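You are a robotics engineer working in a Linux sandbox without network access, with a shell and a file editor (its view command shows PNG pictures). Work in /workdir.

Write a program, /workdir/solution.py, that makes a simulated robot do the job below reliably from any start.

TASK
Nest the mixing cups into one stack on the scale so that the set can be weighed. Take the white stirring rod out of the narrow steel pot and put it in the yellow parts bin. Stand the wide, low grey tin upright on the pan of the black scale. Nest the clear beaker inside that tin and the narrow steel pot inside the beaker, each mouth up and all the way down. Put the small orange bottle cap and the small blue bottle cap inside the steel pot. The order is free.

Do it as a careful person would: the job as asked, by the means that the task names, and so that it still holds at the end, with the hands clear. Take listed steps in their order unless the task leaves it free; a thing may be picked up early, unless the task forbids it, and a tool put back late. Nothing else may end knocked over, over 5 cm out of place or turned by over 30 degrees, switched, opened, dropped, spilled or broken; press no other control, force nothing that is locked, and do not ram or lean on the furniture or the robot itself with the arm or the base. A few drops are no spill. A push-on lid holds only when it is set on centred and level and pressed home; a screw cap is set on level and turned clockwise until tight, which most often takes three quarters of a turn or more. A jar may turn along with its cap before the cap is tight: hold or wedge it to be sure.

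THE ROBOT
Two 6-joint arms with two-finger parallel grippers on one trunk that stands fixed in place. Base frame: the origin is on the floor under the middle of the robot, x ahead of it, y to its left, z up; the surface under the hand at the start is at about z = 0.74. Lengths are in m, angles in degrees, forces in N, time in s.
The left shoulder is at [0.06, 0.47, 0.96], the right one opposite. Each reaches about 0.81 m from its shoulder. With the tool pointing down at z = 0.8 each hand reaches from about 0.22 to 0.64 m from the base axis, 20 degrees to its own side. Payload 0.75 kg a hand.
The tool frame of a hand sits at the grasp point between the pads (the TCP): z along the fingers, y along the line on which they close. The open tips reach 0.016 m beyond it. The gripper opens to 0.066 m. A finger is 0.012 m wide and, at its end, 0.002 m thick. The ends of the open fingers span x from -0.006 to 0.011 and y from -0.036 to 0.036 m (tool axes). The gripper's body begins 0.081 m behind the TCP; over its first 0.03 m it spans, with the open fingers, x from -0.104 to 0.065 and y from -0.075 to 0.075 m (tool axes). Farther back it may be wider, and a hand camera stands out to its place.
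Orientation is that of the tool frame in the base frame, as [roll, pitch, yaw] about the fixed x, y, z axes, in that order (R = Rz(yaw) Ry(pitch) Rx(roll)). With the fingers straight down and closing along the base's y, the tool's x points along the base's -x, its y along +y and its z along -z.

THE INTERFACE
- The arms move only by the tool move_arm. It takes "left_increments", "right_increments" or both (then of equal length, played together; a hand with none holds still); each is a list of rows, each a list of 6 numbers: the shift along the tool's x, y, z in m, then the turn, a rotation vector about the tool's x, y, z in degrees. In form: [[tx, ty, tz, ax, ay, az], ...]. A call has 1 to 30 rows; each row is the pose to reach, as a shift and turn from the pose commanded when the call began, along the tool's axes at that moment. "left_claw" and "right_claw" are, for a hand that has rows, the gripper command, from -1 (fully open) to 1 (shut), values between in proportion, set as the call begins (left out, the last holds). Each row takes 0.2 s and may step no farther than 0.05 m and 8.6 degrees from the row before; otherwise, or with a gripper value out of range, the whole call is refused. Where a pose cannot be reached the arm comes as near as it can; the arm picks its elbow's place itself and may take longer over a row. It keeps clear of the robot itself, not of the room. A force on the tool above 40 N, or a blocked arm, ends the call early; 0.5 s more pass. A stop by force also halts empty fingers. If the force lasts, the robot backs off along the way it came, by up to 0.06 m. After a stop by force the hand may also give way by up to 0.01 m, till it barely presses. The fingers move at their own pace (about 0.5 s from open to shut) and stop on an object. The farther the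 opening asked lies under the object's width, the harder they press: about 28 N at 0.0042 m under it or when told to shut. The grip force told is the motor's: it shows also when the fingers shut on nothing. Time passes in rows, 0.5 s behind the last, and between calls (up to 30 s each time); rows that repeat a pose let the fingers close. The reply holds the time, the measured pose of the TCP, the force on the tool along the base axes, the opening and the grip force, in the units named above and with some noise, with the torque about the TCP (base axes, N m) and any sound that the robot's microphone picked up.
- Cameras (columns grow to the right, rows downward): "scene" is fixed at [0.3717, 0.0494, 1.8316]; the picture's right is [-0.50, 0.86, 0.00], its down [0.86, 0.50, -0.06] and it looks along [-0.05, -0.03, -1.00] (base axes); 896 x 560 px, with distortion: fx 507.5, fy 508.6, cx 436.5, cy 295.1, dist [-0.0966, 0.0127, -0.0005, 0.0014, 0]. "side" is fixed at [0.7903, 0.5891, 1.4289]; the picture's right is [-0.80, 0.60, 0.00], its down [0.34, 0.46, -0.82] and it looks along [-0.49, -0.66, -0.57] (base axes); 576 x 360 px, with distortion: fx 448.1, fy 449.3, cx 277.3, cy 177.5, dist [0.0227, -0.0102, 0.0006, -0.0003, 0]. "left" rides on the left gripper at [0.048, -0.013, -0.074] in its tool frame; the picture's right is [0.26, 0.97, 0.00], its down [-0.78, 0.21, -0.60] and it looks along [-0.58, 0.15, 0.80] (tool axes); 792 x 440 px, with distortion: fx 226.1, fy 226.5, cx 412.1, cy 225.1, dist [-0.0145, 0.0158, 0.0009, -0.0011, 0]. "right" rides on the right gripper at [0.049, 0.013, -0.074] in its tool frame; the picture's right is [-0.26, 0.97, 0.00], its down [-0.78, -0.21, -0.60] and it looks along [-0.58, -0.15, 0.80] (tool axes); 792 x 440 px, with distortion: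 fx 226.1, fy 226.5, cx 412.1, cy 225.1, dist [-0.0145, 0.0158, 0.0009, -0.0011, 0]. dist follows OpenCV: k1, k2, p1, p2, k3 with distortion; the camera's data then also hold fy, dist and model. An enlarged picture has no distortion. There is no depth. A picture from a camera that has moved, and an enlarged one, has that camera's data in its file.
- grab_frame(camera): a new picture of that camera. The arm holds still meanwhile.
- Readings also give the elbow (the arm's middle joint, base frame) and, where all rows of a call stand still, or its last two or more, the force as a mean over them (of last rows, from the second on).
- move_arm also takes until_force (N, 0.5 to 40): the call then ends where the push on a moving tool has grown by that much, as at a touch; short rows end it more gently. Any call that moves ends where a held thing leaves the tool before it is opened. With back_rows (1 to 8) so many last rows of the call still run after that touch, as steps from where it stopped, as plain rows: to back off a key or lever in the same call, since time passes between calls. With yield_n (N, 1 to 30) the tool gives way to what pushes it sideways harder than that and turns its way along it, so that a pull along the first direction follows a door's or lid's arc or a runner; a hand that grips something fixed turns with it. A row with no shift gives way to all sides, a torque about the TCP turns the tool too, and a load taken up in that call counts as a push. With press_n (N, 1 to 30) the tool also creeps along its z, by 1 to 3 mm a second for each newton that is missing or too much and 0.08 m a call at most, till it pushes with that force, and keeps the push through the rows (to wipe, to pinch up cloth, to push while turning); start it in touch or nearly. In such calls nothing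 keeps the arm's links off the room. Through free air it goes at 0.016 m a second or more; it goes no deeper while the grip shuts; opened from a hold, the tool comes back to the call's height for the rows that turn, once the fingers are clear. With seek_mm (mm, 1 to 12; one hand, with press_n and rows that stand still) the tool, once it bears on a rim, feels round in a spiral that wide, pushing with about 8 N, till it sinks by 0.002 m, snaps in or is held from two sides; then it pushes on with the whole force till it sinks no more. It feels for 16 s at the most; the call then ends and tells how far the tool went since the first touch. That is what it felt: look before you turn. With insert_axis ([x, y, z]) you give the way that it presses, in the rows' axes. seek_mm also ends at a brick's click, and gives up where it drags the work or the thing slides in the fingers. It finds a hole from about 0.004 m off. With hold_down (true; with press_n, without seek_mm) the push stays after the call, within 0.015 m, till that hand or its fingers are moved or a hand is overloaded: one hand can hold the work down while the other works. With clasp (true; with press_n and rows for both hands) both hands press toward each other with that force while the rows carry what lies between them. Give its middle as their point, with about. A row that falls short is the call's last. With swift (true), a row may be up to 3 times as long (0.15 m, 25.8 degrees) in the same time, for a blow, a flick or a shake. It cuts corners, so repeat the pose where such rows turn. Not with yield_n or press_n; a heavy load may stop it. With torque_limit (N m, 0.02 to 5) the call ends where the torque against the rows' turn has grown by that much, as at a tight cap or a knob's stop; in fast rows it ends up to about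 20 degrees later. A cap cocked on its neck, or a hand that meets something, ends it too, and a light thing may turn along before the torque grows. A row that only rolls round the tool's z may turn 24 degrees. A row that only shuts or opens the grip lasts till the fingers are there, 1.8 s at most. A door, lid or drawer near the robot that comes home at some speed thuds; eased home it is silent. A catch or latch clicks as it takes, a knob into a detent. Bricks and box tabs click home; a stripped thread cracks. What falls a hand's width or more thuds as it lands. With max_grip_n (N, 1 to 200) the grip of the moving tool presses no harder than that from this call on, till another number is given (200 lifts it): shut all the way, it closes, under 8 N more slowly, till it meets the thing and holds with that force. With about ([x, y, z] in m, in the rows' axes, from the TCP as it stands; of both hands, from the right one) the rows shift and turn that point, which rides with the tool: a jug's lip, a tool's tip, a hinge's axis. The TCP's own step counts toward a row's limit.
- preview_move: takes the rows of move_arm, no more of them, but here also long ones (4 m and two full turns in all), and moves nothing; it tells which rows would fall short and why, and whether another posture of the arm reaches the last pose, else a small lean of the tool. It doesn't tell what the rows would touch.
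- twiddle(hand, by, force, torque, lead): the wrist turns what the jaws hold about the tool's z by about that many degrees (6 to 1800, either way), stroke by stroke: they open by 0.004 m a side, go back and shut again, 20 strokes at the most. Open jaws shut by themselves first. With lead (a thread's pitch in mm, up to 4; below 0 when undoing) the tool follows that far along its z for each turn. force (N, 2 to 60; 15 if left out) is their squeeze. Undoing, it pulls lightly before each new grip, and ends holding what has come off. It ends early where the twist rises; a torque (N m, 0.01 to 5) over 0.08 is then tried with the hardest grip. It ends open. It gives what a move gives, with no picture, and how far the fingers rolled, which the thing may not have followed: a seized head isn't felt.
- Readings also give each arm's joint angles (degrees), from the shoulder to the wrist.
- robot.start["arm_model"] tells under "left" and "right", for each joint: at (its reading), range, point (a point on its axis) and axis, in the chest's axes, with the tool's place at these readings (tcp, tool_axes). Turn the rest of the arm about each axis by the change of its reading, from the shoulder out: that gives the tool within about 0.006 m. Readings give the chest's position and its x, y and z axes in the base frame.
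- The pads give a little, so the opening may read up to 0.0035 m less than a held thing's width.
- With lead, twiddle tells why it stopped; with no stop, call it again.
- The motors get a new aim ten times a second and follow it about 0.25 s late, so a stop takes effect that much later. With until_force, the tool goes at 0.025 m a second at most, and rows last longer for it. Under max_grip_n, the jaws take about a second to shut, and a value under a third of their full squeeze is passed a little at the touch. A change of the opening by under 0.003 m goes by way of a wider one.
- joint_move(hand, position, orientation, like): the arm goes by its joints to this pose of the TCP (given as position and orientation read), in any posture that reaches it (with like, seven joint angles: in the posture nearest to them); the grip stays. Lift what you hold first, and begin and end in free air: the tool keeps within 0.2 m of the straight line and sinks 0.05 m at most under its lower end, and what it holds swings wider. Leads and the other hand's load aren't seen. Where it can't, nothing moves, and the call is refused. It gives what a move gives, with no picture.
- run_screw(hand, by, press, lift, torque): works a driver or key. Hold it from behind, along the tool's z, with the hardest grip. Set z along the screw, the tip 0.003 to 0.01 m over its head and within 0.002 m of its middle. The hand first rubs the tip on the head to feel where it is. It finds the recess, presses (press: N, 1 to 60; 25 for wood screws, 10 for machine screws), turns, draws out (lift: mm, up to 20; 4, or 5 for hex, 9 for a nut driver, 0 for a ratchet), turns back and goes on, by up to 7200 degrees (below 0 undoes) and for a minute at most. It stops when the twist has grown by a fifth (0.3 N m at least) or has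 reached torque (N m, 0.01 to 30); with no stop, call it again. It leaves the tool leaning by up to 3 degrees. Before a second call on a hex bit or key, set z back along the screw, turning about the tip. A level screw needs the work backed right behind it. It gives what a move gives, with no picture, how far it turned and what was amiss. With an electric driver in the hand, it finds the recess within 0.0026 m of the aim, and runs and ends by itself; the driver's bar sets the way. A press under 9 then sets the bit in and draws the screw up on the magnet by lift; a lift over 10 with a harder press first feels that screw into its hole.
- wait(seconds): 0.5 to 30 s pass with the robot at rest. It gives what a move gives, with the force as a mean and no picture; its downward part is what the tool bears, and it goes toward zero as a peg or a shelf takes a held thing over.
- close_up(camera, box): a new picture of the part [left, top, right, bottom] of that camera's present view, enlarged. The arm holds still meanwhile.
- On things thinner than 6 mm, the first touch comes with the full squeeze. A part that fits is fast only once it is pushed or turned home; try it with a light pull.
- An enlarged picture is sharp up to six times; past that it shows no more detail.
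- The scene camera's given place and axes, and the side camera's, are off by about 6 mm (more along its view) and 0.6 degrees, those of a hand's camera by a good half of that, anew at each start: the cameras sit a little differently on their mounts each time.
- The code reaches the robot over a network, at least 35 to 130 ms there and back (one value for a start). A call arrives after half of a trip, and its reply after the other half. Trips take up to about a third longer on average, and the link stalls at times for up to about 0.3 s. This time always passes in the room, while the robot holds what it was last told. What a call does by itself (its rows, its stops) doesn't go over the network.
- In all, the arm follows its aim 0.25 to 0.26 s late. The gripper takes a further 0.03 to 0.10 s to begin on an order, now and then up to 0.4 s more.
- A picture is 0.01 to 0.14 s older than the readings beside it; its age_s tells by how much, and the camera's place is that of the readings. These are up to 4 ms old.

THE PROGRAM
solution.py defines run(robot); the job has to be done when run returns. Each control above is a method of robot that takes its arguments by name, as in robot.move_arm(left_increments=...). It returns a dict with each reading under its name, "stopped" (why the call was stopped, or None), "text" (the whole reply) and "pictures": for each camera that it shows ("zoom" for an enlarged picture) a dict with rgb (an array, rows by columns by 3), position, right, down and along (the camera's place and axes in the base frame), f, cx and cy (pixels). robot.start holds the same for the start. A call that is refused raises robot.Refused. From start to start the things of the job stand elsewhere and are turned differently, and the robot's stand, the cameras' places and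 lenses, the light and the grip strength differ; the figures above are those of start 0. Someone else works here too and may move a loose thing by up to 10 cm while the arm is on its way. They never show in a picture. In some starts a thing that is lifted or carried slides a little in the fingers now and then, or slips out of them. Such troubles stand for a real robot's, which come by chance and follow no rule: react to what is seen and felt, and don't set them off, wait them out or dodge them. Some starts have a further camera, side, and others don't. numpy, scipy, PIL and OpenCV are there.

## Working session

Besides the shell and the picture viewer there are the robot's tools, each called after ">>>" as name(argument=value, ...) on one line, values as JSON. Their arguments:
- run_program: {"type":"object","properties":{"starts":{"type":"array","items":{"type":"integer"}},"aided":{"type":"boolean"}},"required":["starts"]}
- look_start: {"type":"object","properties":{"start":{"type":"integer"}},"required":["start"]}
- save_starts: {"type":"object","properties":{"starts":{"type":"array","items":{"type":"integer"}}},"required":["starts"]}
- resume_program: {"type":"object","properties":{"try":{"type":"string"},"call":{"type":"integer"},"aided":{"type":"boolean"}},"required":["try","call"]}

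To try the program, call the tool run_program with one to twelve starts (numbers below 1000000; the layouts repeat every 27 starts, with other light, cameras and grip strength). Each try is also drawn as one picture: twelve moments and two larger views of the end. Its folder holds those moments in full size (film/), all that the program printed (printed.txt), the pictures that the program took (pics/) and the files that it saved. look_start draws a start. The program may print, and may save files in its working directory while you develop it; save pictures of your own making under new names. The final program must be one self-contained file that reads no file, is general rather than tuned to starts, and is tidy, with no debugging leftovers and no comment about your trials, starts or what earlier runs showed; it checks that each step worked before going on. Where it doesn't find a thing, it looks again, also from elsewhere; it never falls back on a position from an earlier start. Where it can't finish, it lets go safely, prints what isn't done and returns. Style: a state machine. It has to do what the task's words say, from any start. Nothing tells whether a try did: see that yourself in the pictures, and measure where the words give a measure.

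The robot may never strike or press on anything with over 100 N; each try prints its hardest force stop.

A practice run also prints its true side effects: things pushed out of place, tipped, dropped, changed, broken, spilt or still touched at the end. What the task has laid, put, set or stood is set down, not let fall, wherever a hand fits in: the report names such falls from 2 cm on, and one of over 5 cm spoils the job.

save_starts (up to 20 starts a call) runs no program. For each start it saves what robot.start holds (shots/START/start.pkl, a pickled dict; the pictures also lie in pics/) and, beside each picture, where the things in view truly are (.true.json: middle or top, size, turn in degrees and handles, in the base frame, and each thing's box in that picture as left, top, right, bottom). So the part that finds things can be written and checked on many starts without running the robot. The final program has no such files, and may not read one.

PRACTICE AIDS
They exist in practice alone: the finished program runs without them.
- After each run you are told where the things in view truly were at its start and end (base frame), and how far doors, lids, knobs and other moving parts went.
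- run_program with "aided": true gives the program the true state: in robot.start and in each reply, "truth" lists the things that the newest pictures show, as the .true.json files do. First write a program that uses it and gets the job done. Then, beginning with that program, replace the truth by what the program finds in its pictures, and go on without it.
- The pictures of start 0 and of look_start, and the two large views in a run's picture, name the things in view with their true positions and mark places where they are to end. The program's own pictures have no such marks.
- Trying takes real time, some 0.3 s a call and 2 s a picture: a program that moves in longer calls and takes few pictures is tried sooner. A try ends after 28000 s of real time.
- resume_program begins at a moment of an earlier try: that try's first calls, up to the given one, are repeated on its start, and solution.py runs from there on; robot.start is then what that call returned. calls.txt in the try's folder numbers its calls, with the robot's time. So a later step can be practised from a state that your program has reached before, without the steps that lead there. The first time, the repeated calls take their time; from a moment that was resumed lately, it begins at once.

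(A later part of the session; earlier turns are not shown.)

>>> run_program(starts=[9,11,13,16,20,25,31,38], aided=true)

```text
start 9: the program crashed; ended at 4 s after 1 calls; force stops 0; side effects: none; picture: runs/012_start9/film.png
truly, at the start (base frame, m): stirring rod middle [0.35, 0.151, 0.816], turned -90.0 degrees; repair kit bin middle [0.495, 0.214, 0.802], turned -4.0 degrees; scrap tin middle [0.378, -0.313, 0.77], turned 127.0 degrees; bench scale pan top [0.518, -0.02, 0.758], turned -90.0 degrees; lab beaker middle [0.422, -0.184, 0.787], turned 50.0 degrees; stirrer pot middle [0.35, 0.17, 0.78], turned -90.0 degrees; lid middle [0.33, 0.05, 0.748], turned -90.0 degrees; lid middle [0.33, -0.08, 0.748], turned -90.0 degrees; bench scale tare button middle [0.414, -0.075, 0.759], slid to -0.0 (shut 0.0, open 0.002); bench scale middle [0.5, -0.02, 0.749], turned -90.0 degrees; bore gauge middle [0.68, -0.2, 0.91], turned -90.0 degrees
truly, at the end (base frame, m): stirring rod middle [0.35, 0.151, 0.816], turned -90.0 degrees; repair kit bin middle [0.495, 0.214, 0.802], turned -4.0 degrees; scrap tin middle [0.378, -0.313, 0.77], turned 127.0 degrees; bench scale pan top [0.518, -0.02, 0.758], turned -90.0 degrees; lab beaker middle [0.422, -0.184, 0.787], turned 50.0 degrees; stirrer pot middle [0.35, 0.17, 0.78], turned -90.0 degrees; lid middle [0.33, 0.05, 0.748], turned -90.0 degrees; lid middle [0.33, -0.08, 0.748], turned -90.0 degrees; bench scale tare button middle [0.414, -0.075, 0.759], slid to -0.0 (shut 0.0, open 0.002); bench scale middle [0.5, -0.02, 0.749], turned -90.0 degrees; pad of route cards middle [0.37, 0.5, 0.745], turned -90.0 degrees; bore gauge middle [0.68, -0.2, 0.91], turned -90.0 degrees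; sponge middle [0.4, 0.65, 0.756]
truly, parts that move: bench scale tare button slides from 0 (shut) to 2 (open) mm: -0 at the start, -0 to -0 on the way, -0 at the end
Traceback (most recent call last):
  File "solution.py", line 8, in run
    h=Hand(L,n); p=np.array([.27,s*.39,1.08]); h.move(p,h.posture(p,0),pace=.04)
  File "/workdir/kin.py", line 69, in __init__
    self.chain = Chain(start["arm_model"][name], np.array(start["chest position"]))
                       ~~~~~^^^^^^^^^^^^^
KeyError: 'arm_model'

start 11: the program crashed; ended at 5 s after 1 calls; force stops 0; side effects: none; picture: runs/012_start11/film.png
truly, at the start (base frame, m): stirring rod middle [0.317, 0.051, 0.816], turned -90.0 degrees; repair kit bin middle [0.475, 0.186, 0.802], turned 10.0 degrees; scrap tin middle [0.349, -0.333, 0.77], turned 84.0 degrees; bench scale pan top [0.485, -0.12, 0.758], turned -90.0 degrees; lab beaker middle [0.475, -0.408, 0.787], turned 4.0 degrees; stirrer pot middle [0.317, 0.07, 0.78], turned -90.0 degrees; lid middle [0.297, -0.05, 0.748], turned -90.0 degrees; lid middle [0.297, -0.18, 0.748], turned -90.0 degrees; stator middle [0.5, -0.6, 0.907], turned 95.0 degrees; bench scale tare button middle [0.381, -0.175, 0.759], slid to -0.0 (shut 0.0, open 0.002); bench scale middle [0.467, -0.12, 0.749], turned -90.0 degrees; bore gauge middle [0.647, -0.3, 0.91], turned -90.0 degrees; barcode scanner middle [0.657, 0.17, 0.836], turned 90.0 degrees
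truly, at the end (base frame, m): stirring rod middle [0.317, 0.051, 0.816], turned -90.0 degrees; repair kit bin middle [0.475, 0.186, 0.802], turned 10.0 degrees; scrap tin middle [0.349, -0.333, 0.77], turned 84.0 degrees; bench scale pan top [0.485, -0.12, 0.758], turned -90.0 degrees; lab beaker middle [0.475, -0.408, 0.787], turned 4.0 degrees; stirrer pot middle [0.317, 0.07, 0.78], turned -90.0 degrees; lid middle [0.297, -0.05, 0.748], turned -90.0 degrees; lid middle [0.297, -0.18, 0.748], turned -90.0 degrees; stator middle [0.5, -0.6, 0.907], turned 95.0 degrees; pad of route cards middle [0.37, 0.45, 0.745], turned -90.0 degrees; bore gauge middle [0.647, -0.3, 0.91], turned -90.0 degrees; bench scale tare button middle [0.381, -0.175, 0.759], slid to -0.0 (shut 0.0, open 0.002); sponge middle [0.4, 0.6, 0.756]; bench scale middle [0.467, -0.12, 0.749], turned -90.0 degrees; index button middle [0.595, 0.515, 0.818], slid to -0.0 (shut 0.0, open 0.004)
truly, parts that move: bench scale tare button slides from 0 (shut) to 2 (open) mm: -0 at the start, -0 to -0 on the way, -0 at the end; index button slides from 0 (shut) to 4 (open) mm: -0 at the start, -0 to -0 on the way, -0 at the end
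Traceback (most recent call last):
  File "solution.py", line 8, in run
    h=Hand(L,n); p=np.array([.27,s*.39,1.08]); h.move(p,h.posture(p,0),pace=.04)
  File "/workdir/kin.py", line 69, in __init__
    self.chain = Chain(start["arm_model"][name], np.array(start["chest position"]))
                       ~~~~~^^^^^^^^^^^^^
KeyError: 'arm_model'

start 13: the program crashed; ended at 4 s after 1 calls; force stops 0; side effects: none; picture: runs/012_start13/film.png
truly, at the start (base frame, m): stirring rod middle [0.35, 0.128, 0.816], turned -90.0 degrees; repair kit bin middle [0.54, 0.207, 0.802], turned 0.0 degrees; scrap tin middle [0.326, -0.337, 0.77], turned 57.0 degrees; bench scale pan top [0.518, -0.043, 0.758], turned -90.0 degrees; lab beaker middle [0.535, -0.245, 0.787], turned -154.0 degrees; stirrer pot middle [0.35, 0.147, 0.78], turned -90.0 degrees; lid middle [0.33, 0.027, 0.748], turned -90.0 degrees; lid middle [0.33, -0.103, 0.748], turned -90.0 degrees; bench scale tare button middle [0.414, -0.098, 0.759], slid to -0.0 (shut 0.0, open 0.002); bench scale middle [0.5, -0.043, 0.749], turned -90.0 degrees; barcode scanner middle [0.69, 0.247, 0.836], turned 90.0 degrees; bore gauge middle [0.68, -0.223, 0.91], turned -90.0 degrees
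truly, at the end (base frame, m): stirring rod middle [0.35, 0.128, 0.816], turned -90.0 degrees; repair kit bin middle [0.54, 0.207, 0.802], turned 0.0 degrees; scrap tin middle [0.326, -0.337, 0.77], turned 57.0 degrees; bench scale pan top [0.518, -0.043, 0.758], turned -90.0 degrees; lab beaker middle [0.535, -0.245, 0.787], turned -154.0 degrees; stirrer pot middle [0.35, 0.147, 0.78], turned -90.0 degrees; lid middle [0.33, 0.027, 0.748], turned -90.0 degrees; lid middle [0.33, -0.103, 0.748], turned -90.0 degrees; bench scale tare button middle [0.414, -0.098, 0.759], slid to -0.0 (shut 0.0, open 0.002); bench scale middle [0.5, -0.043, 0.749], turned -90.0 degrees; pad of route cards middle [0.37, 0.5, 0.745], turned -90.0 degrees; sponge middle [0.4, 0.65, 0.756]; bore gauge middle [0.68, -0.223, 0.91], turned -90.0 degrees
truly, parts that move: bench scale tare button slides from 0 (shut) to 2 (open) mm: -0 at the start, -0 to -0 on the way, -0 at the end
Traceback (most recent call last):
  File "solution.py", line 8, in run
    h=Hand(L,n); p=np.array([.27,s*.39,1.08]); h.move(p,h.posture(p,0),pace=.04)
  File "/workdir/kin.py", line 69, in __init__
    self.chain = Chain(start["arm_model"][name], np.array(start["chest position"]))
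                       ~~~~~^^^^^^^^^^^^^
KeyError: 'arm_model'

start 16: the program crashed; ended at 4 s after 1 calls; force stops 0; side effects: none; picture: runs/012_start16/film.png
truly, at the start (base frame, m): stirring rod middle [0.35, 0.221, 0.816], turned -90.0 degrees; repair kit bin middle [0.473, 0.277, 0.802], turned -2.0 degrees; scrap tin middle [0.327, -0.262, 0.77], turned -66.0 degrees; bench scale pan top [0.518, 0.05, 0.758], turned -90.0 degrees; lab beaker middle [0.495, -0.175, 0.787], turned -95.0 degrees; stirrer pot middle [0.35, 0.24, 0.78], turned -90.0 degrees; lid middle [0.33, 0.12, 0.748], turned -90.0 degrees; lid middle [0.33, -0.01, 0.748], turned -90.0 degrees; bench scale tare button middle [0.414, -0.005, 0.759], slid to -0.0 (shut 0.0, open 0.002); bench scale middle [0.5, 0.05, 0.749], turned -90.0 degrees; bore gauge middle [0.68, -0.13, 0.91], turned -90.0 degrees
truly, at the end (base frame, m): stirring rod middle [0.35, 0.221, 0.816], turned -90.0 degrees; repair kit bin middle [0.473, 0.277, 0.802], turned -2.0 degrees; scrap tin middle [0.327, -0.262, 0.77], turned -66.0 degrees; bench scale pan top [0.518, 0.05, 0.758], turned -90.0 degrees; lab beaker middle [0.495, -0.175, 0.787], turned -95.0 degrees; stirrer pot middle [0.35, 0.24, 0.78], turned -90.0 degrees; lid middle [0.33, 0.12, 0.748], turned -90.0 degrees; lid middle [0.33, -0.01, 0.748], turned -90.0 degrees; bench scale tare button middle [0.414, -0.005, 0.759], slid to -0.0 (shut 0.0, open 0.002); bench scale middle [0.5, 0.05, 0.749], turned -90.0 degrees; pad of route cards middle [0.37, 0.55, 0.745], turned -90.0 degrees; bore gauge middle [0.68, -0.13, 0.91], turned -90.0 degrees
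truly, parts that move: bench scale tare button slides from 0 (shut) to 2 (open) mm: -0 at the start, -0 to -0 on the way, -0 at the end
Traceback (most recent call last):
  File "solution.py", line 8, in run
    h=Hand(L,n); p=np.array([.27,s*.39,1.08]); h.move(p,h.posture(p,0),pace=.04)
  File "/workdir/kin.py", line 69, in __init__
    self.chain = Chain(start["arm_model"][name], np.array(start["chest position"]))
                       ~~~~~^^^^^^^^^^^^^
KeyError: 'arm_model'

start 20: the program crashed; ended at 4 s after 1 calls; force stops 0; side effects: none; picture: runs/012_start20/film.png
truly, at the start (base frame, m): stirring rod middle [0.3, 0.176, 0.816], turned -90.0 degrees; repair kit bin middle [0.458, 0.269, 0.802], turned -170.0 degrees; scrap tin middle [0.272, -0.248, 0.77], turned 96.0 degrees; bench scale pan top [0.468, 0.005, 0.758], turned -90.0 degrees; lab beaker middle [0.439, -0.265, 0.787], turned 140.0 degrees; stirrer pot middle [0.3, 0.195, 0.78], turned -90.0 degrees; lid middle [0.28, 0.075, 0.748], turned -90.0 degrees; lid middle [0.28, -0.055, 0.748], turned -90.0 degrees; bench scale tare button middle [0.364, -0.05, 0.759], slid to -0.0 (shut 0.0, open 0.002); bench scale middle [0.45, 0.005, 0.749], turned -90.0 degrees; bore gauge middle [0.63, -0.175, 0.91], turned -90.0 degrees; barcode scanner middle [0.64, 0.295, 0.836], turned 90.0 degrees; ink pad middle [0.66, 0.065, 0.748], turned -90.0 degrees; barcode scanner trigger middle [0.674, 0.295, 0.865], turned to -0.0 degrees (shut 0.0, open 12.0)
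truly, at the end (base frame, m): stirring rod middle [0.3, 0.176, 0.816], turned -90.0 degrees; repair kit bin middle [0.458, 0.269, 0.802], turned -170.0 degrees; scrap tin middle [0.272, -0.248, 0.77], turned 96.0 degrees; bench scale pan top [0.468, 0.005, 0.758], turned -90.0 degrees; lab beaker middle [0.439, -0.265, 0.787], turned 140.0 degrees; stirrer pot middle [0.3, 0.195, 0.78], turned -90.0 degrees; lid middle [0.28, 0.075, 0.748], turned -90.0 degrees; lid middle [0.28, -0.055, 0.748], turned -90.0 degrees; bench scale tare button middle [0.364, -0.05, 0.759], slid to -0.0 (shut 0.0, open 0.002); bench scale middle [0.45, 0.005, 0.749], turned -90.0 degrees; pad of route cards middle [0.32, 0.5, 0.745], turned -90.0 degrees; bore gauge middle [0.63, -0.175, 0.91], turned -90.0 degrees; index button middle [0.545, 0.565, 0.818], slid to -0.0 (shut 0.0, open 0.004); sponge middle [0.35, 0.65, 0.756]; barcode scanner middle [0.64, 0.295, 0.836], turned 90.0 degrees
truly, parts that move: bench scale tare button slides from 0 (shut) to 2 (open) mm: -0 at the start, -0 to -0 on the way, -0 at the end; barcode scanner trigger turns from 0 (shut) to 12 (open) degrees: -0 at the start, -0 to -0 on the way, -0 at the end; index button slides from 0 (shut) to 4 (open) mm: -0 at the start, -0 to -0 on the way, -0 at the end
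Traceback (most recent call last):
  File "solution.py", line 8, in run
    h=Hand(L,n); p=np.array([.27,s*.39,1.08]); h.move(p,h.posture(p,0),pace=.04)
  File "/workdir/kin.py", line 69, in __init__
    self.chain = Chain(start["arm_model"][name], np.array(start["chest position"]))
                       ~~~~~^^^^^^^^^^^^^
KeyError: 'arm_model'

start 25: the program crashed; ended at 5 s after 1 calls; force stops 0; side effects: none; picture: runs/012_start25/film.png
truly, at the start (base frame, m): stirring rod middle [0.305, 0.101, 0.816], turned -90.0 degrees; repair kit bin middle [0.435, 0.201, 0.802], turned 0.0 degrees; scrap tin middle [0.312, -0.336, 0.77], turned 64.0 degrees; bench scale pan top [0.473, -0.07, 0.758], turned -90.0 degrees; lab beaker middle [0.44, -0.266, 0.787], turned 36.0 degrees; stirrer pot middle [0.305, 0.12, 0.78], turned -90.0 degrees; lid middle [0.285, 0.0, 0.748], turned -90.0 degrees; lid middle [0.285, -0.13, 0.748], turned -90.0 degrees; bench scale tare button middle [0.369, -0.125, 0.759], slid to -0.0 (shut 0.0, open 0.002); bench scale middle [0.455, -0.07, 0.749], turned -90.0 degrees; bore gauge middle [0.635, -0.25, 0.91], turned -90.0 degrees; stator middle [0.5, -0.55, 0.907], turned 95.0 degrees; barcode scanner middle [0.645, 0.22, 0.836], turned 90.0 degrees
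truly, at the end (base frame, m): stirring rod middle [0.305, 0.101, 0.816], turned -90.0 degrees; repair kit bin middle [0.435, 0.201, 0.802], turned 0.0 degrees; scrap tin middle [0.312, -0.336, 0.77], turned 64.0 degrees; bench scale pan top [0.473, -0.07, 0.758], turned -90.0 degrees; lab beaker middle [0.44, -0.266, 0.787], turned 36.0 degrees; stirrer pot middle [0.305, 0.12, 0.78], turned -90.0 degrees; lid middle [0.285, 0.0, 0.748], turned -90.0 degrees; lid middle [0.285, -0.13, 0.748], turned -90.0 degrees; bench scale tare button middle [0.369, -0.125, 0.759], slid to -0.0 (shut 0.0, open 0.002); bench scale middle [0.455, -0.07, 0.749], turned -90.0 degrees; bore gauge middle [0.635, -0.25, 0.91], turned -90.0 degrees; pad of route cards middle [0.37, 0.5, 0.745], turned -90.0 degrees; stator middle [0.5, -0.55, 0.907], turned 95.0 degrees; sponge middle [0.4, 0.65, 0.756]
truly, parts that move: bench scale tare button slides from 0 (shut) to 2 (open) mm: -0 at the start, -0 to -0 on the way, -0 at the end
Traceback (most recent call last):
  File "solution.py", line 8, in run
    h=Hand(L,n); p=np.array([.27,s*.39,1.08]); h.move(p,h.posture(p,0),pace=.04)
  File "/workdir/kin.py", line 69, in __init__
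    self.chain = Chain(start["arm_model"][name], np.array(start["chest position"]))
                       ~~~~~^^^^^^^^^^^^^
KeyError: 'arm_model'

start 31: the program crashed; ended at 4 s after 1 calls; force stops 0; side effects: none; picture: runs/012_start31/film.png
truly, at the start (base frame, m): stirring rod middle [0.35, 0.18, 0.816], turned -90.0 degrees; repair kit bin middle [0.491, 0.242, 0.802], turned -175.0 degrees; scrap tin middle [0.317, -0.196, 0.77], turned 83.0 degrees; bench scale pan top [0.518, 0.009, 0.758], turned -90.0 degrees; lab beaker middle [0.424, -0.259, 0.787], turned 11.0 degrees; stirrer pot middle [0.35, 0.199, 0.78], turned -90.0 degrees; lid middle [0.33, 0.079, 0.748], turned -90.0 degrees; lid middle [0.33, -0.051, 0.748], turned -90.0 degrees; bench scale tare button middle [0.414, -0.046, 0.759], slid to -0.0 (shut 0.0, open 0.002); bench scale middle [0.5, 0.009, 0.749], turned -90.0 degrees; stator middle [0.5, -0.5, 0.907], turned 95.0 degrees; barcode scanner middle [0.69, 0.299, 0.836], turned 90.0 degrees
truly, at the end (base frame, m): stirring rod middle [0.35, 0.18, 0.816], turned -90.0 degrees; repair kit bin middle [0.491, 0.242, 0.802], turned -175.0 degrees; scrap tin middle [0.317, -0.196, 0.77], turned 83.0 degrees; bench scale pan top [0.518, 0.009, 0.758], turned -90.0 degrees; lab beaker middle [0.424, -0.259, 0.787], turned 11.0 degrees; stirrer pot middle [0.35, 0.199, 0.78], turned -90.0 degrees; lid middle [0.33, 0.079, 0.748], turned -90.0 degrees; lid middle [0.33, -0.051, 0.748], turned -90.0 degrees; bench scale tare button middle [0.414, -0.046, 0.759], slid to -0.0 (shut 0.0, open 0.002); pad of route cards middle [0.37, 0.55, 0.745], turned -90.0 degrees; bench scale middle [0.5, 0.009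, 0.749], turned -90.0 degrees; stator middle [0.5, -0.5, 0.907], turned 95.0 degrees
truly, parts that move: bench scale tare button slides from 0 (shut) to 2 (open) mm: -0 at the start, -0 to -0 on the way, -0 at the end
Traceback (most recent call last):
  File "solution.py", line 8, in run
    h=Hand(L,n); p=np.array([.27,s*.39,1.08]); h.move(p,h.posture(p,0),pace=.04)
  File "/workdir/kin.py", line 69, in __init__
    self.chain = Chain(start["arm_model"][name], np.array(start["chest position"]))
                       ~~~~~^^^^^^^^^^^^^
KeyError: 'arm_model'

start 38: the program crashed; ended at 5 s after 1 calls; force stops 0; side effects: none; picture: runs/012_start38/film.png
truly, at the start (base frame, m): stirring rod middle [0.317, 0.051, 0.816], turned -90.0 degrees; repair kit bin middle [0.475, 0.186, 0.802], turned 10.0 degrees; scrap tin middle [0.349, -0.333, 0.77], turned 84.0 degrees; bench scale pan top [0.485, -0.12, 0.758], turned -90.0 degrees; lab beaker middle [0.475, -0.408, 0.787], turned 4.0 degrees; stirrer pot middle [0.317, 0.07, 0.78], turned -90.0 degrees; lid middle [0.297, -0.05, 0.748], turned -90.0 degrees; lid middle [0.297, -0.18, 0.748], turned -90.0 degrees; bench scale tare button middle [0.381, -0.175, 0.759], slid to -0.0 (shut 0.0, open 0.002); bench scale middle [0.467, -0.12, 0.749], turned -90.0 degrees; barcode scanner middle [0.657, 0.17, 0.836], turned 90.0 degrees
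truly, at the end (base frame, m): stirring rod middle [0.317, 0.051, 0.816], turned -90.0 degrees; repair kit bin middle [0.475, 0.186, 0.802], turned 10.0 degrees; scrap tin middle [0.349, -0.333, 0.77], turned 84.0 degrees; bench scale pan top [0.485, -0.12, 0.758], turned -90.0 degrees; lab beaker middle [0.475, -0.408, 0.787], turned 4.0 degrees; stirrer pot middle [0.317, 0.07, 0.78], turned -90.0 degrees; lid middle [0.297, -0.05, 0.748], turned -90.0 degrees; lid middle [0.297, -0.18, 0.748], turned -90.0 degrees; pad of route cards middle [0.37, 0.45, 0.745], turned -90.0 degrees; bench scale tare button middle [0.381, -0.175, 0.759], slid to -0.0 (shut 0.0, open 0.002); sponge middle [0.4, 0.6, 0.756]; index button middle [0.595, 0.515, 0.818], slid to -0.0 (shut 0.0, open 0.004)
truly, parts that move: bench scale tare button slides from 0 (shut) to 2 (open) mm: -0 at the start, -0 to -0 on the way, -0 at the end; index button slides from 0 (shut) to 4 (open) mm: -0 at the start, -0 to -0 on the way, -0 at the end
Traceback (most recent call last):
  File "solution.py", line 8, in run
    h=Hand(L,n); p=np.array([.27,s*.39,1.08]); h.move(p,h.posture(p,0),pace=.04)
  File "/workdir/kin.py", line 69, in __init__
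    self.chain = Chain(start["arm_model"][name], np.array(start["chest position"]))
                       ~~~~~^^^^^^^^^^^^^
KeyError: 'arm_model'
```

```bash
cd /workdir; ls; wc -l *.py; cat vis.py
```

```text
__pycache__
dv.py
e_all.py
e_pinch.py
ex.py
kin.py
lib.py
mont.py
pics
runs
shots
solution.py
start0
t1.py
t10.py
t11.py
t12.py
t2.py
t3.py
t4.py
t5.py
t6.py
t7.py
t8.py
t9.py
tab.py
tab2.py
things.py
v
vis.py
   19 dv.py
   52 e_all.py
   39 e_pinch.py
   77 ex.py
  243 kin.py
   67 lib.py
   11 mont.py
   16 solution.py
   16 t1.py
   26 t10.py
   15 t11.py
   27 t12.py
   20 t2.py
   44 t3.py
   21 t4.py
   12 t5.py
   13 t6.py
   20 t7.py
   30 t8.py
    9 t9.py
   14 tab.py
   12 tab2.py
   99 things.py
  340 vis.py
 1242 total
import math
import cv2
import numpy as np
from scipy.spatial.transform import Rotation

UP = np.array([0.0, 0.0, 1.0])


def unit(v):
    v = np.asarray(v, float)
    return v / np.maximum(np.linalg.norm(v, axis=-1, keepdims=True), 1e-12)


def turn(rotvec):
    return Rotation.from_rotvec(rotvec).as_matrix()


def rotvec_of(matrix):
    return Rotation.from_matrix(matrix).as_rotvec()


def about_up(angle):
    return turn(angle * UP)


def swing(a, b):
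    """The least rotation that takes direction a to direction b."""
    a, b = unit(a), unit(b)
    cross = np.cross(a, b)
    return turn(unit(cross) * math.atan2(np.linalg.norm(cross), a @ b))


def angle_between(a, b):
    return math.degrees(math.acos(np.clip(unit(a) @ unit(b), -1, 1)))


class View:
    """A picture with its camera model and a mask of what is hidden in it."""

    def __init__(self, picture):
        self.rgb = np.ascontiguousarray(picture["rgb"])
        self.height, self.width = self.rgb.shape[:2]
        self.place = np.array(picture["position"], float)
        u, _, v = np.linalg.svd(np.array([picture[k] for k in ("right", "down", "along")], float).T)
        self.axes = u @ v
        self.focal = np.array([picture["f"], picture.get("fy", picture["f"])], float)
        self.centre = np.array([picture["cx"], picture["cy"]], float)
        self.dist = np.array(picture.get("dist", [0.0] * 5), float)
        self.hidden = np.zeros((self.height, self.width), np.uint8)
        self._cache = {}

    def depth(self, points):
        return (np.asarray(points) - self.place) @ self.axes[:, 2]

    def project(self, points):
        local = (np.asarray(points) - self.place) @ self.axes
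        xy = local[..., :2] / np.maximum(local[..., 2:], 1e-3)
        if self.dist.any():
            xy = np.clip(xy, -2.2, 2.2)
            k1, k2, p1, p2, k3 = self.dist
            x, y = xy[..., 0], xy[..., 1]
            r2 = x * x + y * y
            gain = 1 + r2 * (k1 + r2 * (k2 + r2 * k3))
            xy = np.stack([x * gain + 2 * p1 * x * y + p2 * (r2 + 2 * x * x),
                           y * gain + 2 * p2 * x * y + p1 * (r2 + 2 * y * y)], -1)
        return xy * self.focal + self.centre

    def ray(self, pixels):
        pixels = np.asarray(pixels, float)
        matrix = np.array([[self.focal[0], 0, self.centre[0]], [0, self.focal[1], self.centre[1]], [0, 0, 1]])
        xy = cv2.undistortPointsIter(pixels.reshape(-1, 1, 2), matrix, self.dist, None, None, (3, 30, 1e-8))
        xy = xy.reshape(pixels.shape)
        return np.concatenate([xy, np.ones_like(xy[..., :1])], -1) @ self.axes.T

    def on_level(self, pixels, z):
        ray = self.ray(pixels)
        return self.place + ray * ((z - self.place[2]) / ray[..., 2:])

    def pixel_size(self, point):
        return self.depth(point) / self.focal[0]

    def sample(self, image, pixels):
        pixels = np.asarray(pixels, np.float32)
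        flat = pixels.reshape(-1, pixels.shape[-2], 2)
        out = cv2.remap(image, flat, None, cv2.INTER_LINEAR, borderMode=cv2.BORDER_REPLICATE)
        return out.reshape(pixels.shape[:-1] + image.shape[2:])

    def shows(self, pixels):
        u, v = np.rint(pixels[..., 0]).astype(int), np.rint(pixels[..., 1]).astype(int)
        inside = (u >= 2) & (v >= 2) & (u < self.width - 2) & (v < self.height - 2)
        return inside & (self.hidden[np.clip(v, 0, self.height - 1), np.clip(u, 0, self.width - 1)] == 0)

    def hide(self, points, margin=3):
        """Mask the convex outline of some points of space."""
        hull = cv2.convexHull(np.clip(self.project(points), -9000, 9000).astype(np.int32))
        cv2.fillConvexPoly(self.hidden, hull, 1)
        cv2.polylines(self.hidden, [hull], True, 1, 2 * margin + 1)

    def tone(self, mix):
        """The picture as one channel, in units of its grain."""
        if mix not in self._cache:
            tone = cv2.GaussianBlur(np.sqrt(self.rgb.astype(np.float32) + 6) @ np.float32(mix), (0, 0), 0.7)
            slope = cv2.Sobel(cv2.blur(tone, (1, 7)), -1, 1, 0) / 8
            grain = np.median(np.abs(slope - cv2.blur(slope, (7, 1)))) * 1.5
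            self._cache[mix] = tone / max(grain, 0.012)
        return self._cache[mix]

    def edge_maps(self, mix, shrink):
        """For eight directions, how clear an edge lies near each pixel of the picture made smaller."""
        if (mix, shrink) not in self._cache:
            tone = cv2.resize(self.tone(mix), None, fx=1 / shrink, fy=1 / shrink, interpolation=cv2.INTER_AREA)
            gx, gy = (cv2.Sobel(tone, -1, *order) / 8 for order in ((1, 0), (0, 1)))
            x, y = np.meshgrid(np.arange(-5, 6), np.arange(-5, 6))
            maps = []
            for angle in np.arange(8) * np.pi / 8:
                c, s = math.cos(angle), math.sin(angle)
                kernel = np.exp(-(x * c + y * s) ** 2 / 0.4 - (y * c - x * s) ** 2 / 12).astype(np.float32)
                across = np.abs(cv2.filter2D(c * gx + s * gy, -1, kernel / kernel.sum()))
                along = cv2.filter2D(np.abs(c * gy - s * gx), -1, kernel / kernel.sum())
                edge = np.maximum(across - 0.8 * along, 0)
                maps.append(cv2.GaussianBlur(cv2.dilate(clarity(edge), np.ones((2, 2))), (0, 0), 0.7))
            self._cache[mix, shrink] = np.array(maps)
        return self._cache[mix, shrink]


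def clarity(slope):
    """From 0 for grain to 1 for a strong edge."""
    return np.clip(np.log(np.maximum(slope, 1.5) / 1.5) / math.log(12), 0, 1) ** 0.7


class Pose:
    """Where a shape was found, and how well the picture bears that out."""

    def __init__(self, centre, axes=None):
        self.centre = np.array(centre, float)
        self.axes = np.eye(3) if axes is None else axes
        self.score = self.support = self.seen = 0.0

    @property
    def axis(self):
        return self.axes[:, 2]

    def points(self, local):
        return self.centre + np.asarray(local) @ self.axes.T


def arc(radius, z, first, last, count, weight=1.0):
    angles = first + (last - first) * (np.arange(count) + 0.5) / count
    c, s, zero = np.cos(angles), np.sin(angles), np.zeros(count)
    return np.c_[radius * c, radius * s, zero + z, -s, c, zero, zero + weight]


def segment(a, b, count, weight=1.0):
    a, b = np.array(a, float), np.array(b, float)
    steps = (np.arange(count)[:, None] + 0.5) / count
    return np.c_[a + steps * (b - a), np.tile(unit(b - a), (count, 1)), np.full(count, weight)]


GREY = (1 / 3, 1 / 3, 1 / 3)


class Cylinder:
    """A round thing; its origin is the middle of its top."""

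    def __init__(self, rings, radii, height, body_weight, mix=GREY):
        self.rings, self.radii, self.height, self.body_weight, self.mix = rings, radii, height, body_weight, mix
        self.radius = self.size = radii[0]
        hoop = arc(1, 0, 0, 2 * np.pi, 24)[:, :3]
        self.corners = np.vstack([hoop * rings[0][0], hoop * radii[1] - height * UP])

    def edges(self, eye):
        parts = [arc(radius, z, 0, 2 * np.pi, 60) for radius, z in self.rings]
        top, foot = self.radii
        off, level = math.hypot(eye[0], eye[1]), top + (top - foot) * eye[2] / self.height
        if off > level * 1.1 and self.body_weight:
            facing, half = math.atan2(eye[1], eye[0]), math.acos(level / off)
            parts.append(arc(foot, -self.height, facing - half, facing + half, int(4 + 20 * half), self.body_weight))
            count = int(np.clip(25 * self.height * (off - level) / (abs(eye[2]) + self.height) / top, 1, 14))
            for side in (facing - half, facing + half):
                out = np.array([math.cos(side), math.sin(side), 0])
                parts.append(segment(top * out - 0.003 * UP, foot * out - (self.height - 0.003) * UP,
                                     count, self.body_weight))
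        return np.vstack(parts)


class Wire:
    """A thing given by a fixed set of edges."""

    def __init__(self, parts, size, mix=GREY):
        self.parts, self.size, self.mix = np.vstack(parts), size, mix
        self.corners = self.parts[:, :3]

    def edges(self, eye):
        return self.parts


class Block:
    """A convex thing given by its corners; its edges are its silhouette."""

    def __init__(self, corners, size, mix=GREY):
        self.corners, self.size, self.mix = np.array(corners, float), size, mix

    def edges(self, eye):
        local = (self.corners - eye) @ swing(UP, self.corners.mean(0) - eye)
        ring = self.corners[cv2.convexHull(np.float32(local[:, :2] / local[:, 2:]), returnPoints=False)[:, 0]]
        return np.vstack([segment(a, b, 1 + int(10 * np.linalg.norm(b - a) / self.size))
                          for a, b in zip(ring, np.roll(ring, 1, 0))])


def box_corners(xs, ys, zs):
    return np.array([[x, y, z] for x in xs for y in ys for z in zs], float)


def outline(view, shape, pose):
    """A shape's edge samples: points in space, pixels, normals in the picture, weights."""
    edges = shape.edges(pose.axes.T @ (view.place - pose.centre))
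    points = pose.centre + edges[:, :3] @ pose.axes.T
    pixels = view.project(points)
    tangent = unit(view.project(points + 1e-4 * edges[:, 3:6] @ pose.axes.T) - pixels)
    return points, pixels, np.c_[tangent[:, 1], -tangent[:, 0]], edges[:, 6]


def edge_jacobian(view, pose, points, pixels, normals):
    """How far each edge sample moves across its edge for a shift and a turn of the shape."""
    slope = np.stack([((view.project(points + 1e-4 * step) - pixels) * normals).sum(1) / 1e-4 for step in np.eye(3)], 1)
    return np.c_[slope, np.cross(points - pose.centre, slope)]


def moved(pose, twist):
    return Pose(pose.centre + twist[:3], turn(twist[3:]) @ pose.axes)


def sweep(view, shape, pose, twists, shrink):
    """Coarse score of a shape at each of many small displacements from a pose."""
    points, _, normals, weights = outline(view, shape, pose)
    maps = view.edge_maps(shape.mix, shrink)
    bins = np.rint(np.arctan2(normals[:, 1], normals[:, 0]) * 8 / np.pi).astype(int) % 8
    scores = []
    for chunk in np.array_split(twists, 1 + len(twists) // 1000):
        pixels = view.project(pose.centre + chunk[:, None, :3] + (points - pose.centre) @ turn(-chunk[:, 3:]))
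        u, v = (np.clip((pixels[..., k] + 0.5) / shrink + 0.5, 0, maps.shape[2 - k] - 1).astype(int) for k in (0, 1))
        scores.append(np.where(view.shows(pixels), maps[bins, v, u], UNSEEN) @ weights / weights.sum())
    return np.concatenate(scores)


UNSEEN = 0.25


def best_apart(places, scores, count, gap):
    """Indices of the best places that lie at least `gap` apart."""
    chosen, scores = [], scores.copy()
    while len(chosen) < count and scores.max() > -1:
        chosen.append(int(scores.argmax()))
        scores[np.linalg.norm(places - places[chosen[-1]], axis=1) < gap] = -2
    return chosen


def edge_profiles(view, mix, pixels, normals, span):
    """Edge clarity along each normal, kept at its peaks only, with their exact offsets."""
    offsets = np.arange(-math.ceil(span) - 1.5, math.ceil(span) + 2, 0.5)
    tangents = np.c_[-normals[:, 1], normals[:, 0]]
    line = pixels[:, None] + offsets[:, None] * normals[:, None]
    tone = sum(view.sample(view.tone(mix), line + k * tangents[:, None]) for k in (-3, -1.5, 0, 1.5, 3)) / 5
    slope = np.abs(tone[:, 3:] - tone[:, :-3]) / 1.5
    before, here, after = slope[:, :-2], slope[:, 1:-1], slope[:, 2:]
    peak = (here > before) & (here >= after)
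    exact = (offsets[3:] + offsets[:-3])[1:-1] / 2 + 0.25 * (after - before) / np.maximum(2 * here - before - after, 1e-6)
    return np.where(peak, clarity(here), 0), np.where(peak, exact, 0)


def refine(view, shape, start, prior, spread, widths):
    """Pull a shape onto the picture's edges. `spread` is the doubt about `prior`: three shifts, three turns."""
    pose = Pose(start.centre, start.axes)
    stiffness = np.diag(1 / np.maximum(spread, 1e-7) ** 2)
    for index, width in enumerate(widths):
        points, pixels, normals, weights = outline(view, shape, pose)
        visible = weights * view.shows(pixels)
        away = np.r_[pose.centre - prior.centre, rotvec_of(pose.axes @ prior.axes.T)]
        clear, offsets = edge_profiles(view, shape.mix, pixels, normals, 2.5 * width)
        match = clear * np.exp(-0.5 * (offsets / width) ** 2)
        pick = np.arange(len(match)), match.argmax(1)
        if index < len(widths) - 1:
            trust = visible * match[pick] / (width * width + 1.0)
            jacobian = edge_jacobian(view, pose, points, pixels, normals)
            pose = moved(pose, np.linalg.solve(jacobian.T @ (jacobian * trust[:, None]) + stiffness,
                                               jacobian.T @ (trust * offsets[pick]) - stiffness @ away))
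    pose.seen = visible.sum() / weights.sum()
    pose.support = float(match[pick] @ visible / max(visible.sum(), 1e-6))
    pose.score = pose.support * pose.seen + UNSEEN * (1 - pose.seen) - 0.004 * away @ stiffness @ away
    return pose


def locate(view, shape, prior, shift, lean=0.0, yaw=0.0):
    """Find a shape within `shift` (x, y, z) of a prior pose, leaning or turned by up to some degrees."""
    random = np.random.default_rng(0)
    limits = np.maximum(np.r_[shift, np.radians([lean, lean, yaw])], 1e-7)
    spread = 0.7 * limits
    points, pixels, normals, weights = outline(view, shape, prior)
    jacobian = edge_jacobian(view, prior, points, pixels, normals)
    metric = jacobian.T @ (jacobian * weights[:, None]) / weights.sum()
    shrink = 2 ** int(np.clip(round(math.log2(max(shape.size / view.pixel_size(prior.centre), 1) / 22)), 0, 3))
    twists = random.uniform(-1, 1, (5000, 6)) * limits
    for level in (shrink, shrink, max(shrink // 2, 1)):
        scores = sweep(view, shape, prior, twists, level) - 0.004 * ((twists / spread) ** 2).sum(1)
        root = np.linalg.cholesky(metric / level ** 2 + np.diag(4 / spread ** 2))
        parents = twists[best_apart(twists @ root, scores, 30, 0.9)]
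        children = 0.45 * random.standard_normal((60, len(parents), 6)) @ np.linalg.inv(root)
        twists = np.vstack([parents, (parents + children).reshape(-1, 6)])
    fine = max(1.0, level / 1.6)
    found = [refine(view, shape, moved(prior, twist), prior, spread, fine * np.array([2, 1.6, 1.3, 1.3, 1, 1, 1]))
             for twist in parents[:12]]
    return refine(view, shape, max(found, key=lambda pose: pose.score), prior, spread, [1.4 * fine] * 3 + [fine] * 4)


def finger_point(opening, side, x, y, back):
    return [x, side * (opening / 2 + y), -back]


def finger_wire(opening):
    """The outline of both finger blades, from the middle between their tips."""
    parts = []
    for side in (-1, 1):
        ends = [finger_point(opening, side, *p) for p in (
            (0.0038, 0, 0), (-0.0038, 0, 0), (-0.0055, 0.0002, 0.002), (-0.0224, 0.0048, 0.05),
            (0.0052, 0.0032, 0.002), (0.011, 0.015, 0.03))]
        parts += [segment(*ends[0:2], 10), segment(*ends[2:4], 20), segment(*ends[4:6], 20)]
    return Wire(parts, 0.02)


def finger_hulls(opening):
    """Convex pieces that together cover both fingers."""
    blade = [(x, y, back) for back, xs, ys in ((0, (-0.005, 0.005), (0, 0.0025)),
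                                               (0.05, (-0.0226, 0.0155), (0.0048, 0.024)))
             for x in xs for y in ys]
    root = [(x, y, back) for back, xs, ys in ((0.05, (-0.0226, 0.018), (0.0048, 0.024)),
                                              (0.058, (-0.026, 0.027), (0.0055, 0.027)),
                                              (0.07, (-0.031, 0.027), (0.0065, 0.027)),
                                              (0.085, (-0.024, 0.018), (0.0065, 0.027)))
            for x in xs for y in ys]
    return [np.array([finger_point(opening, side, *p) for p in piece]) for side in (-1, 1) for piece in (blade, root)]
```

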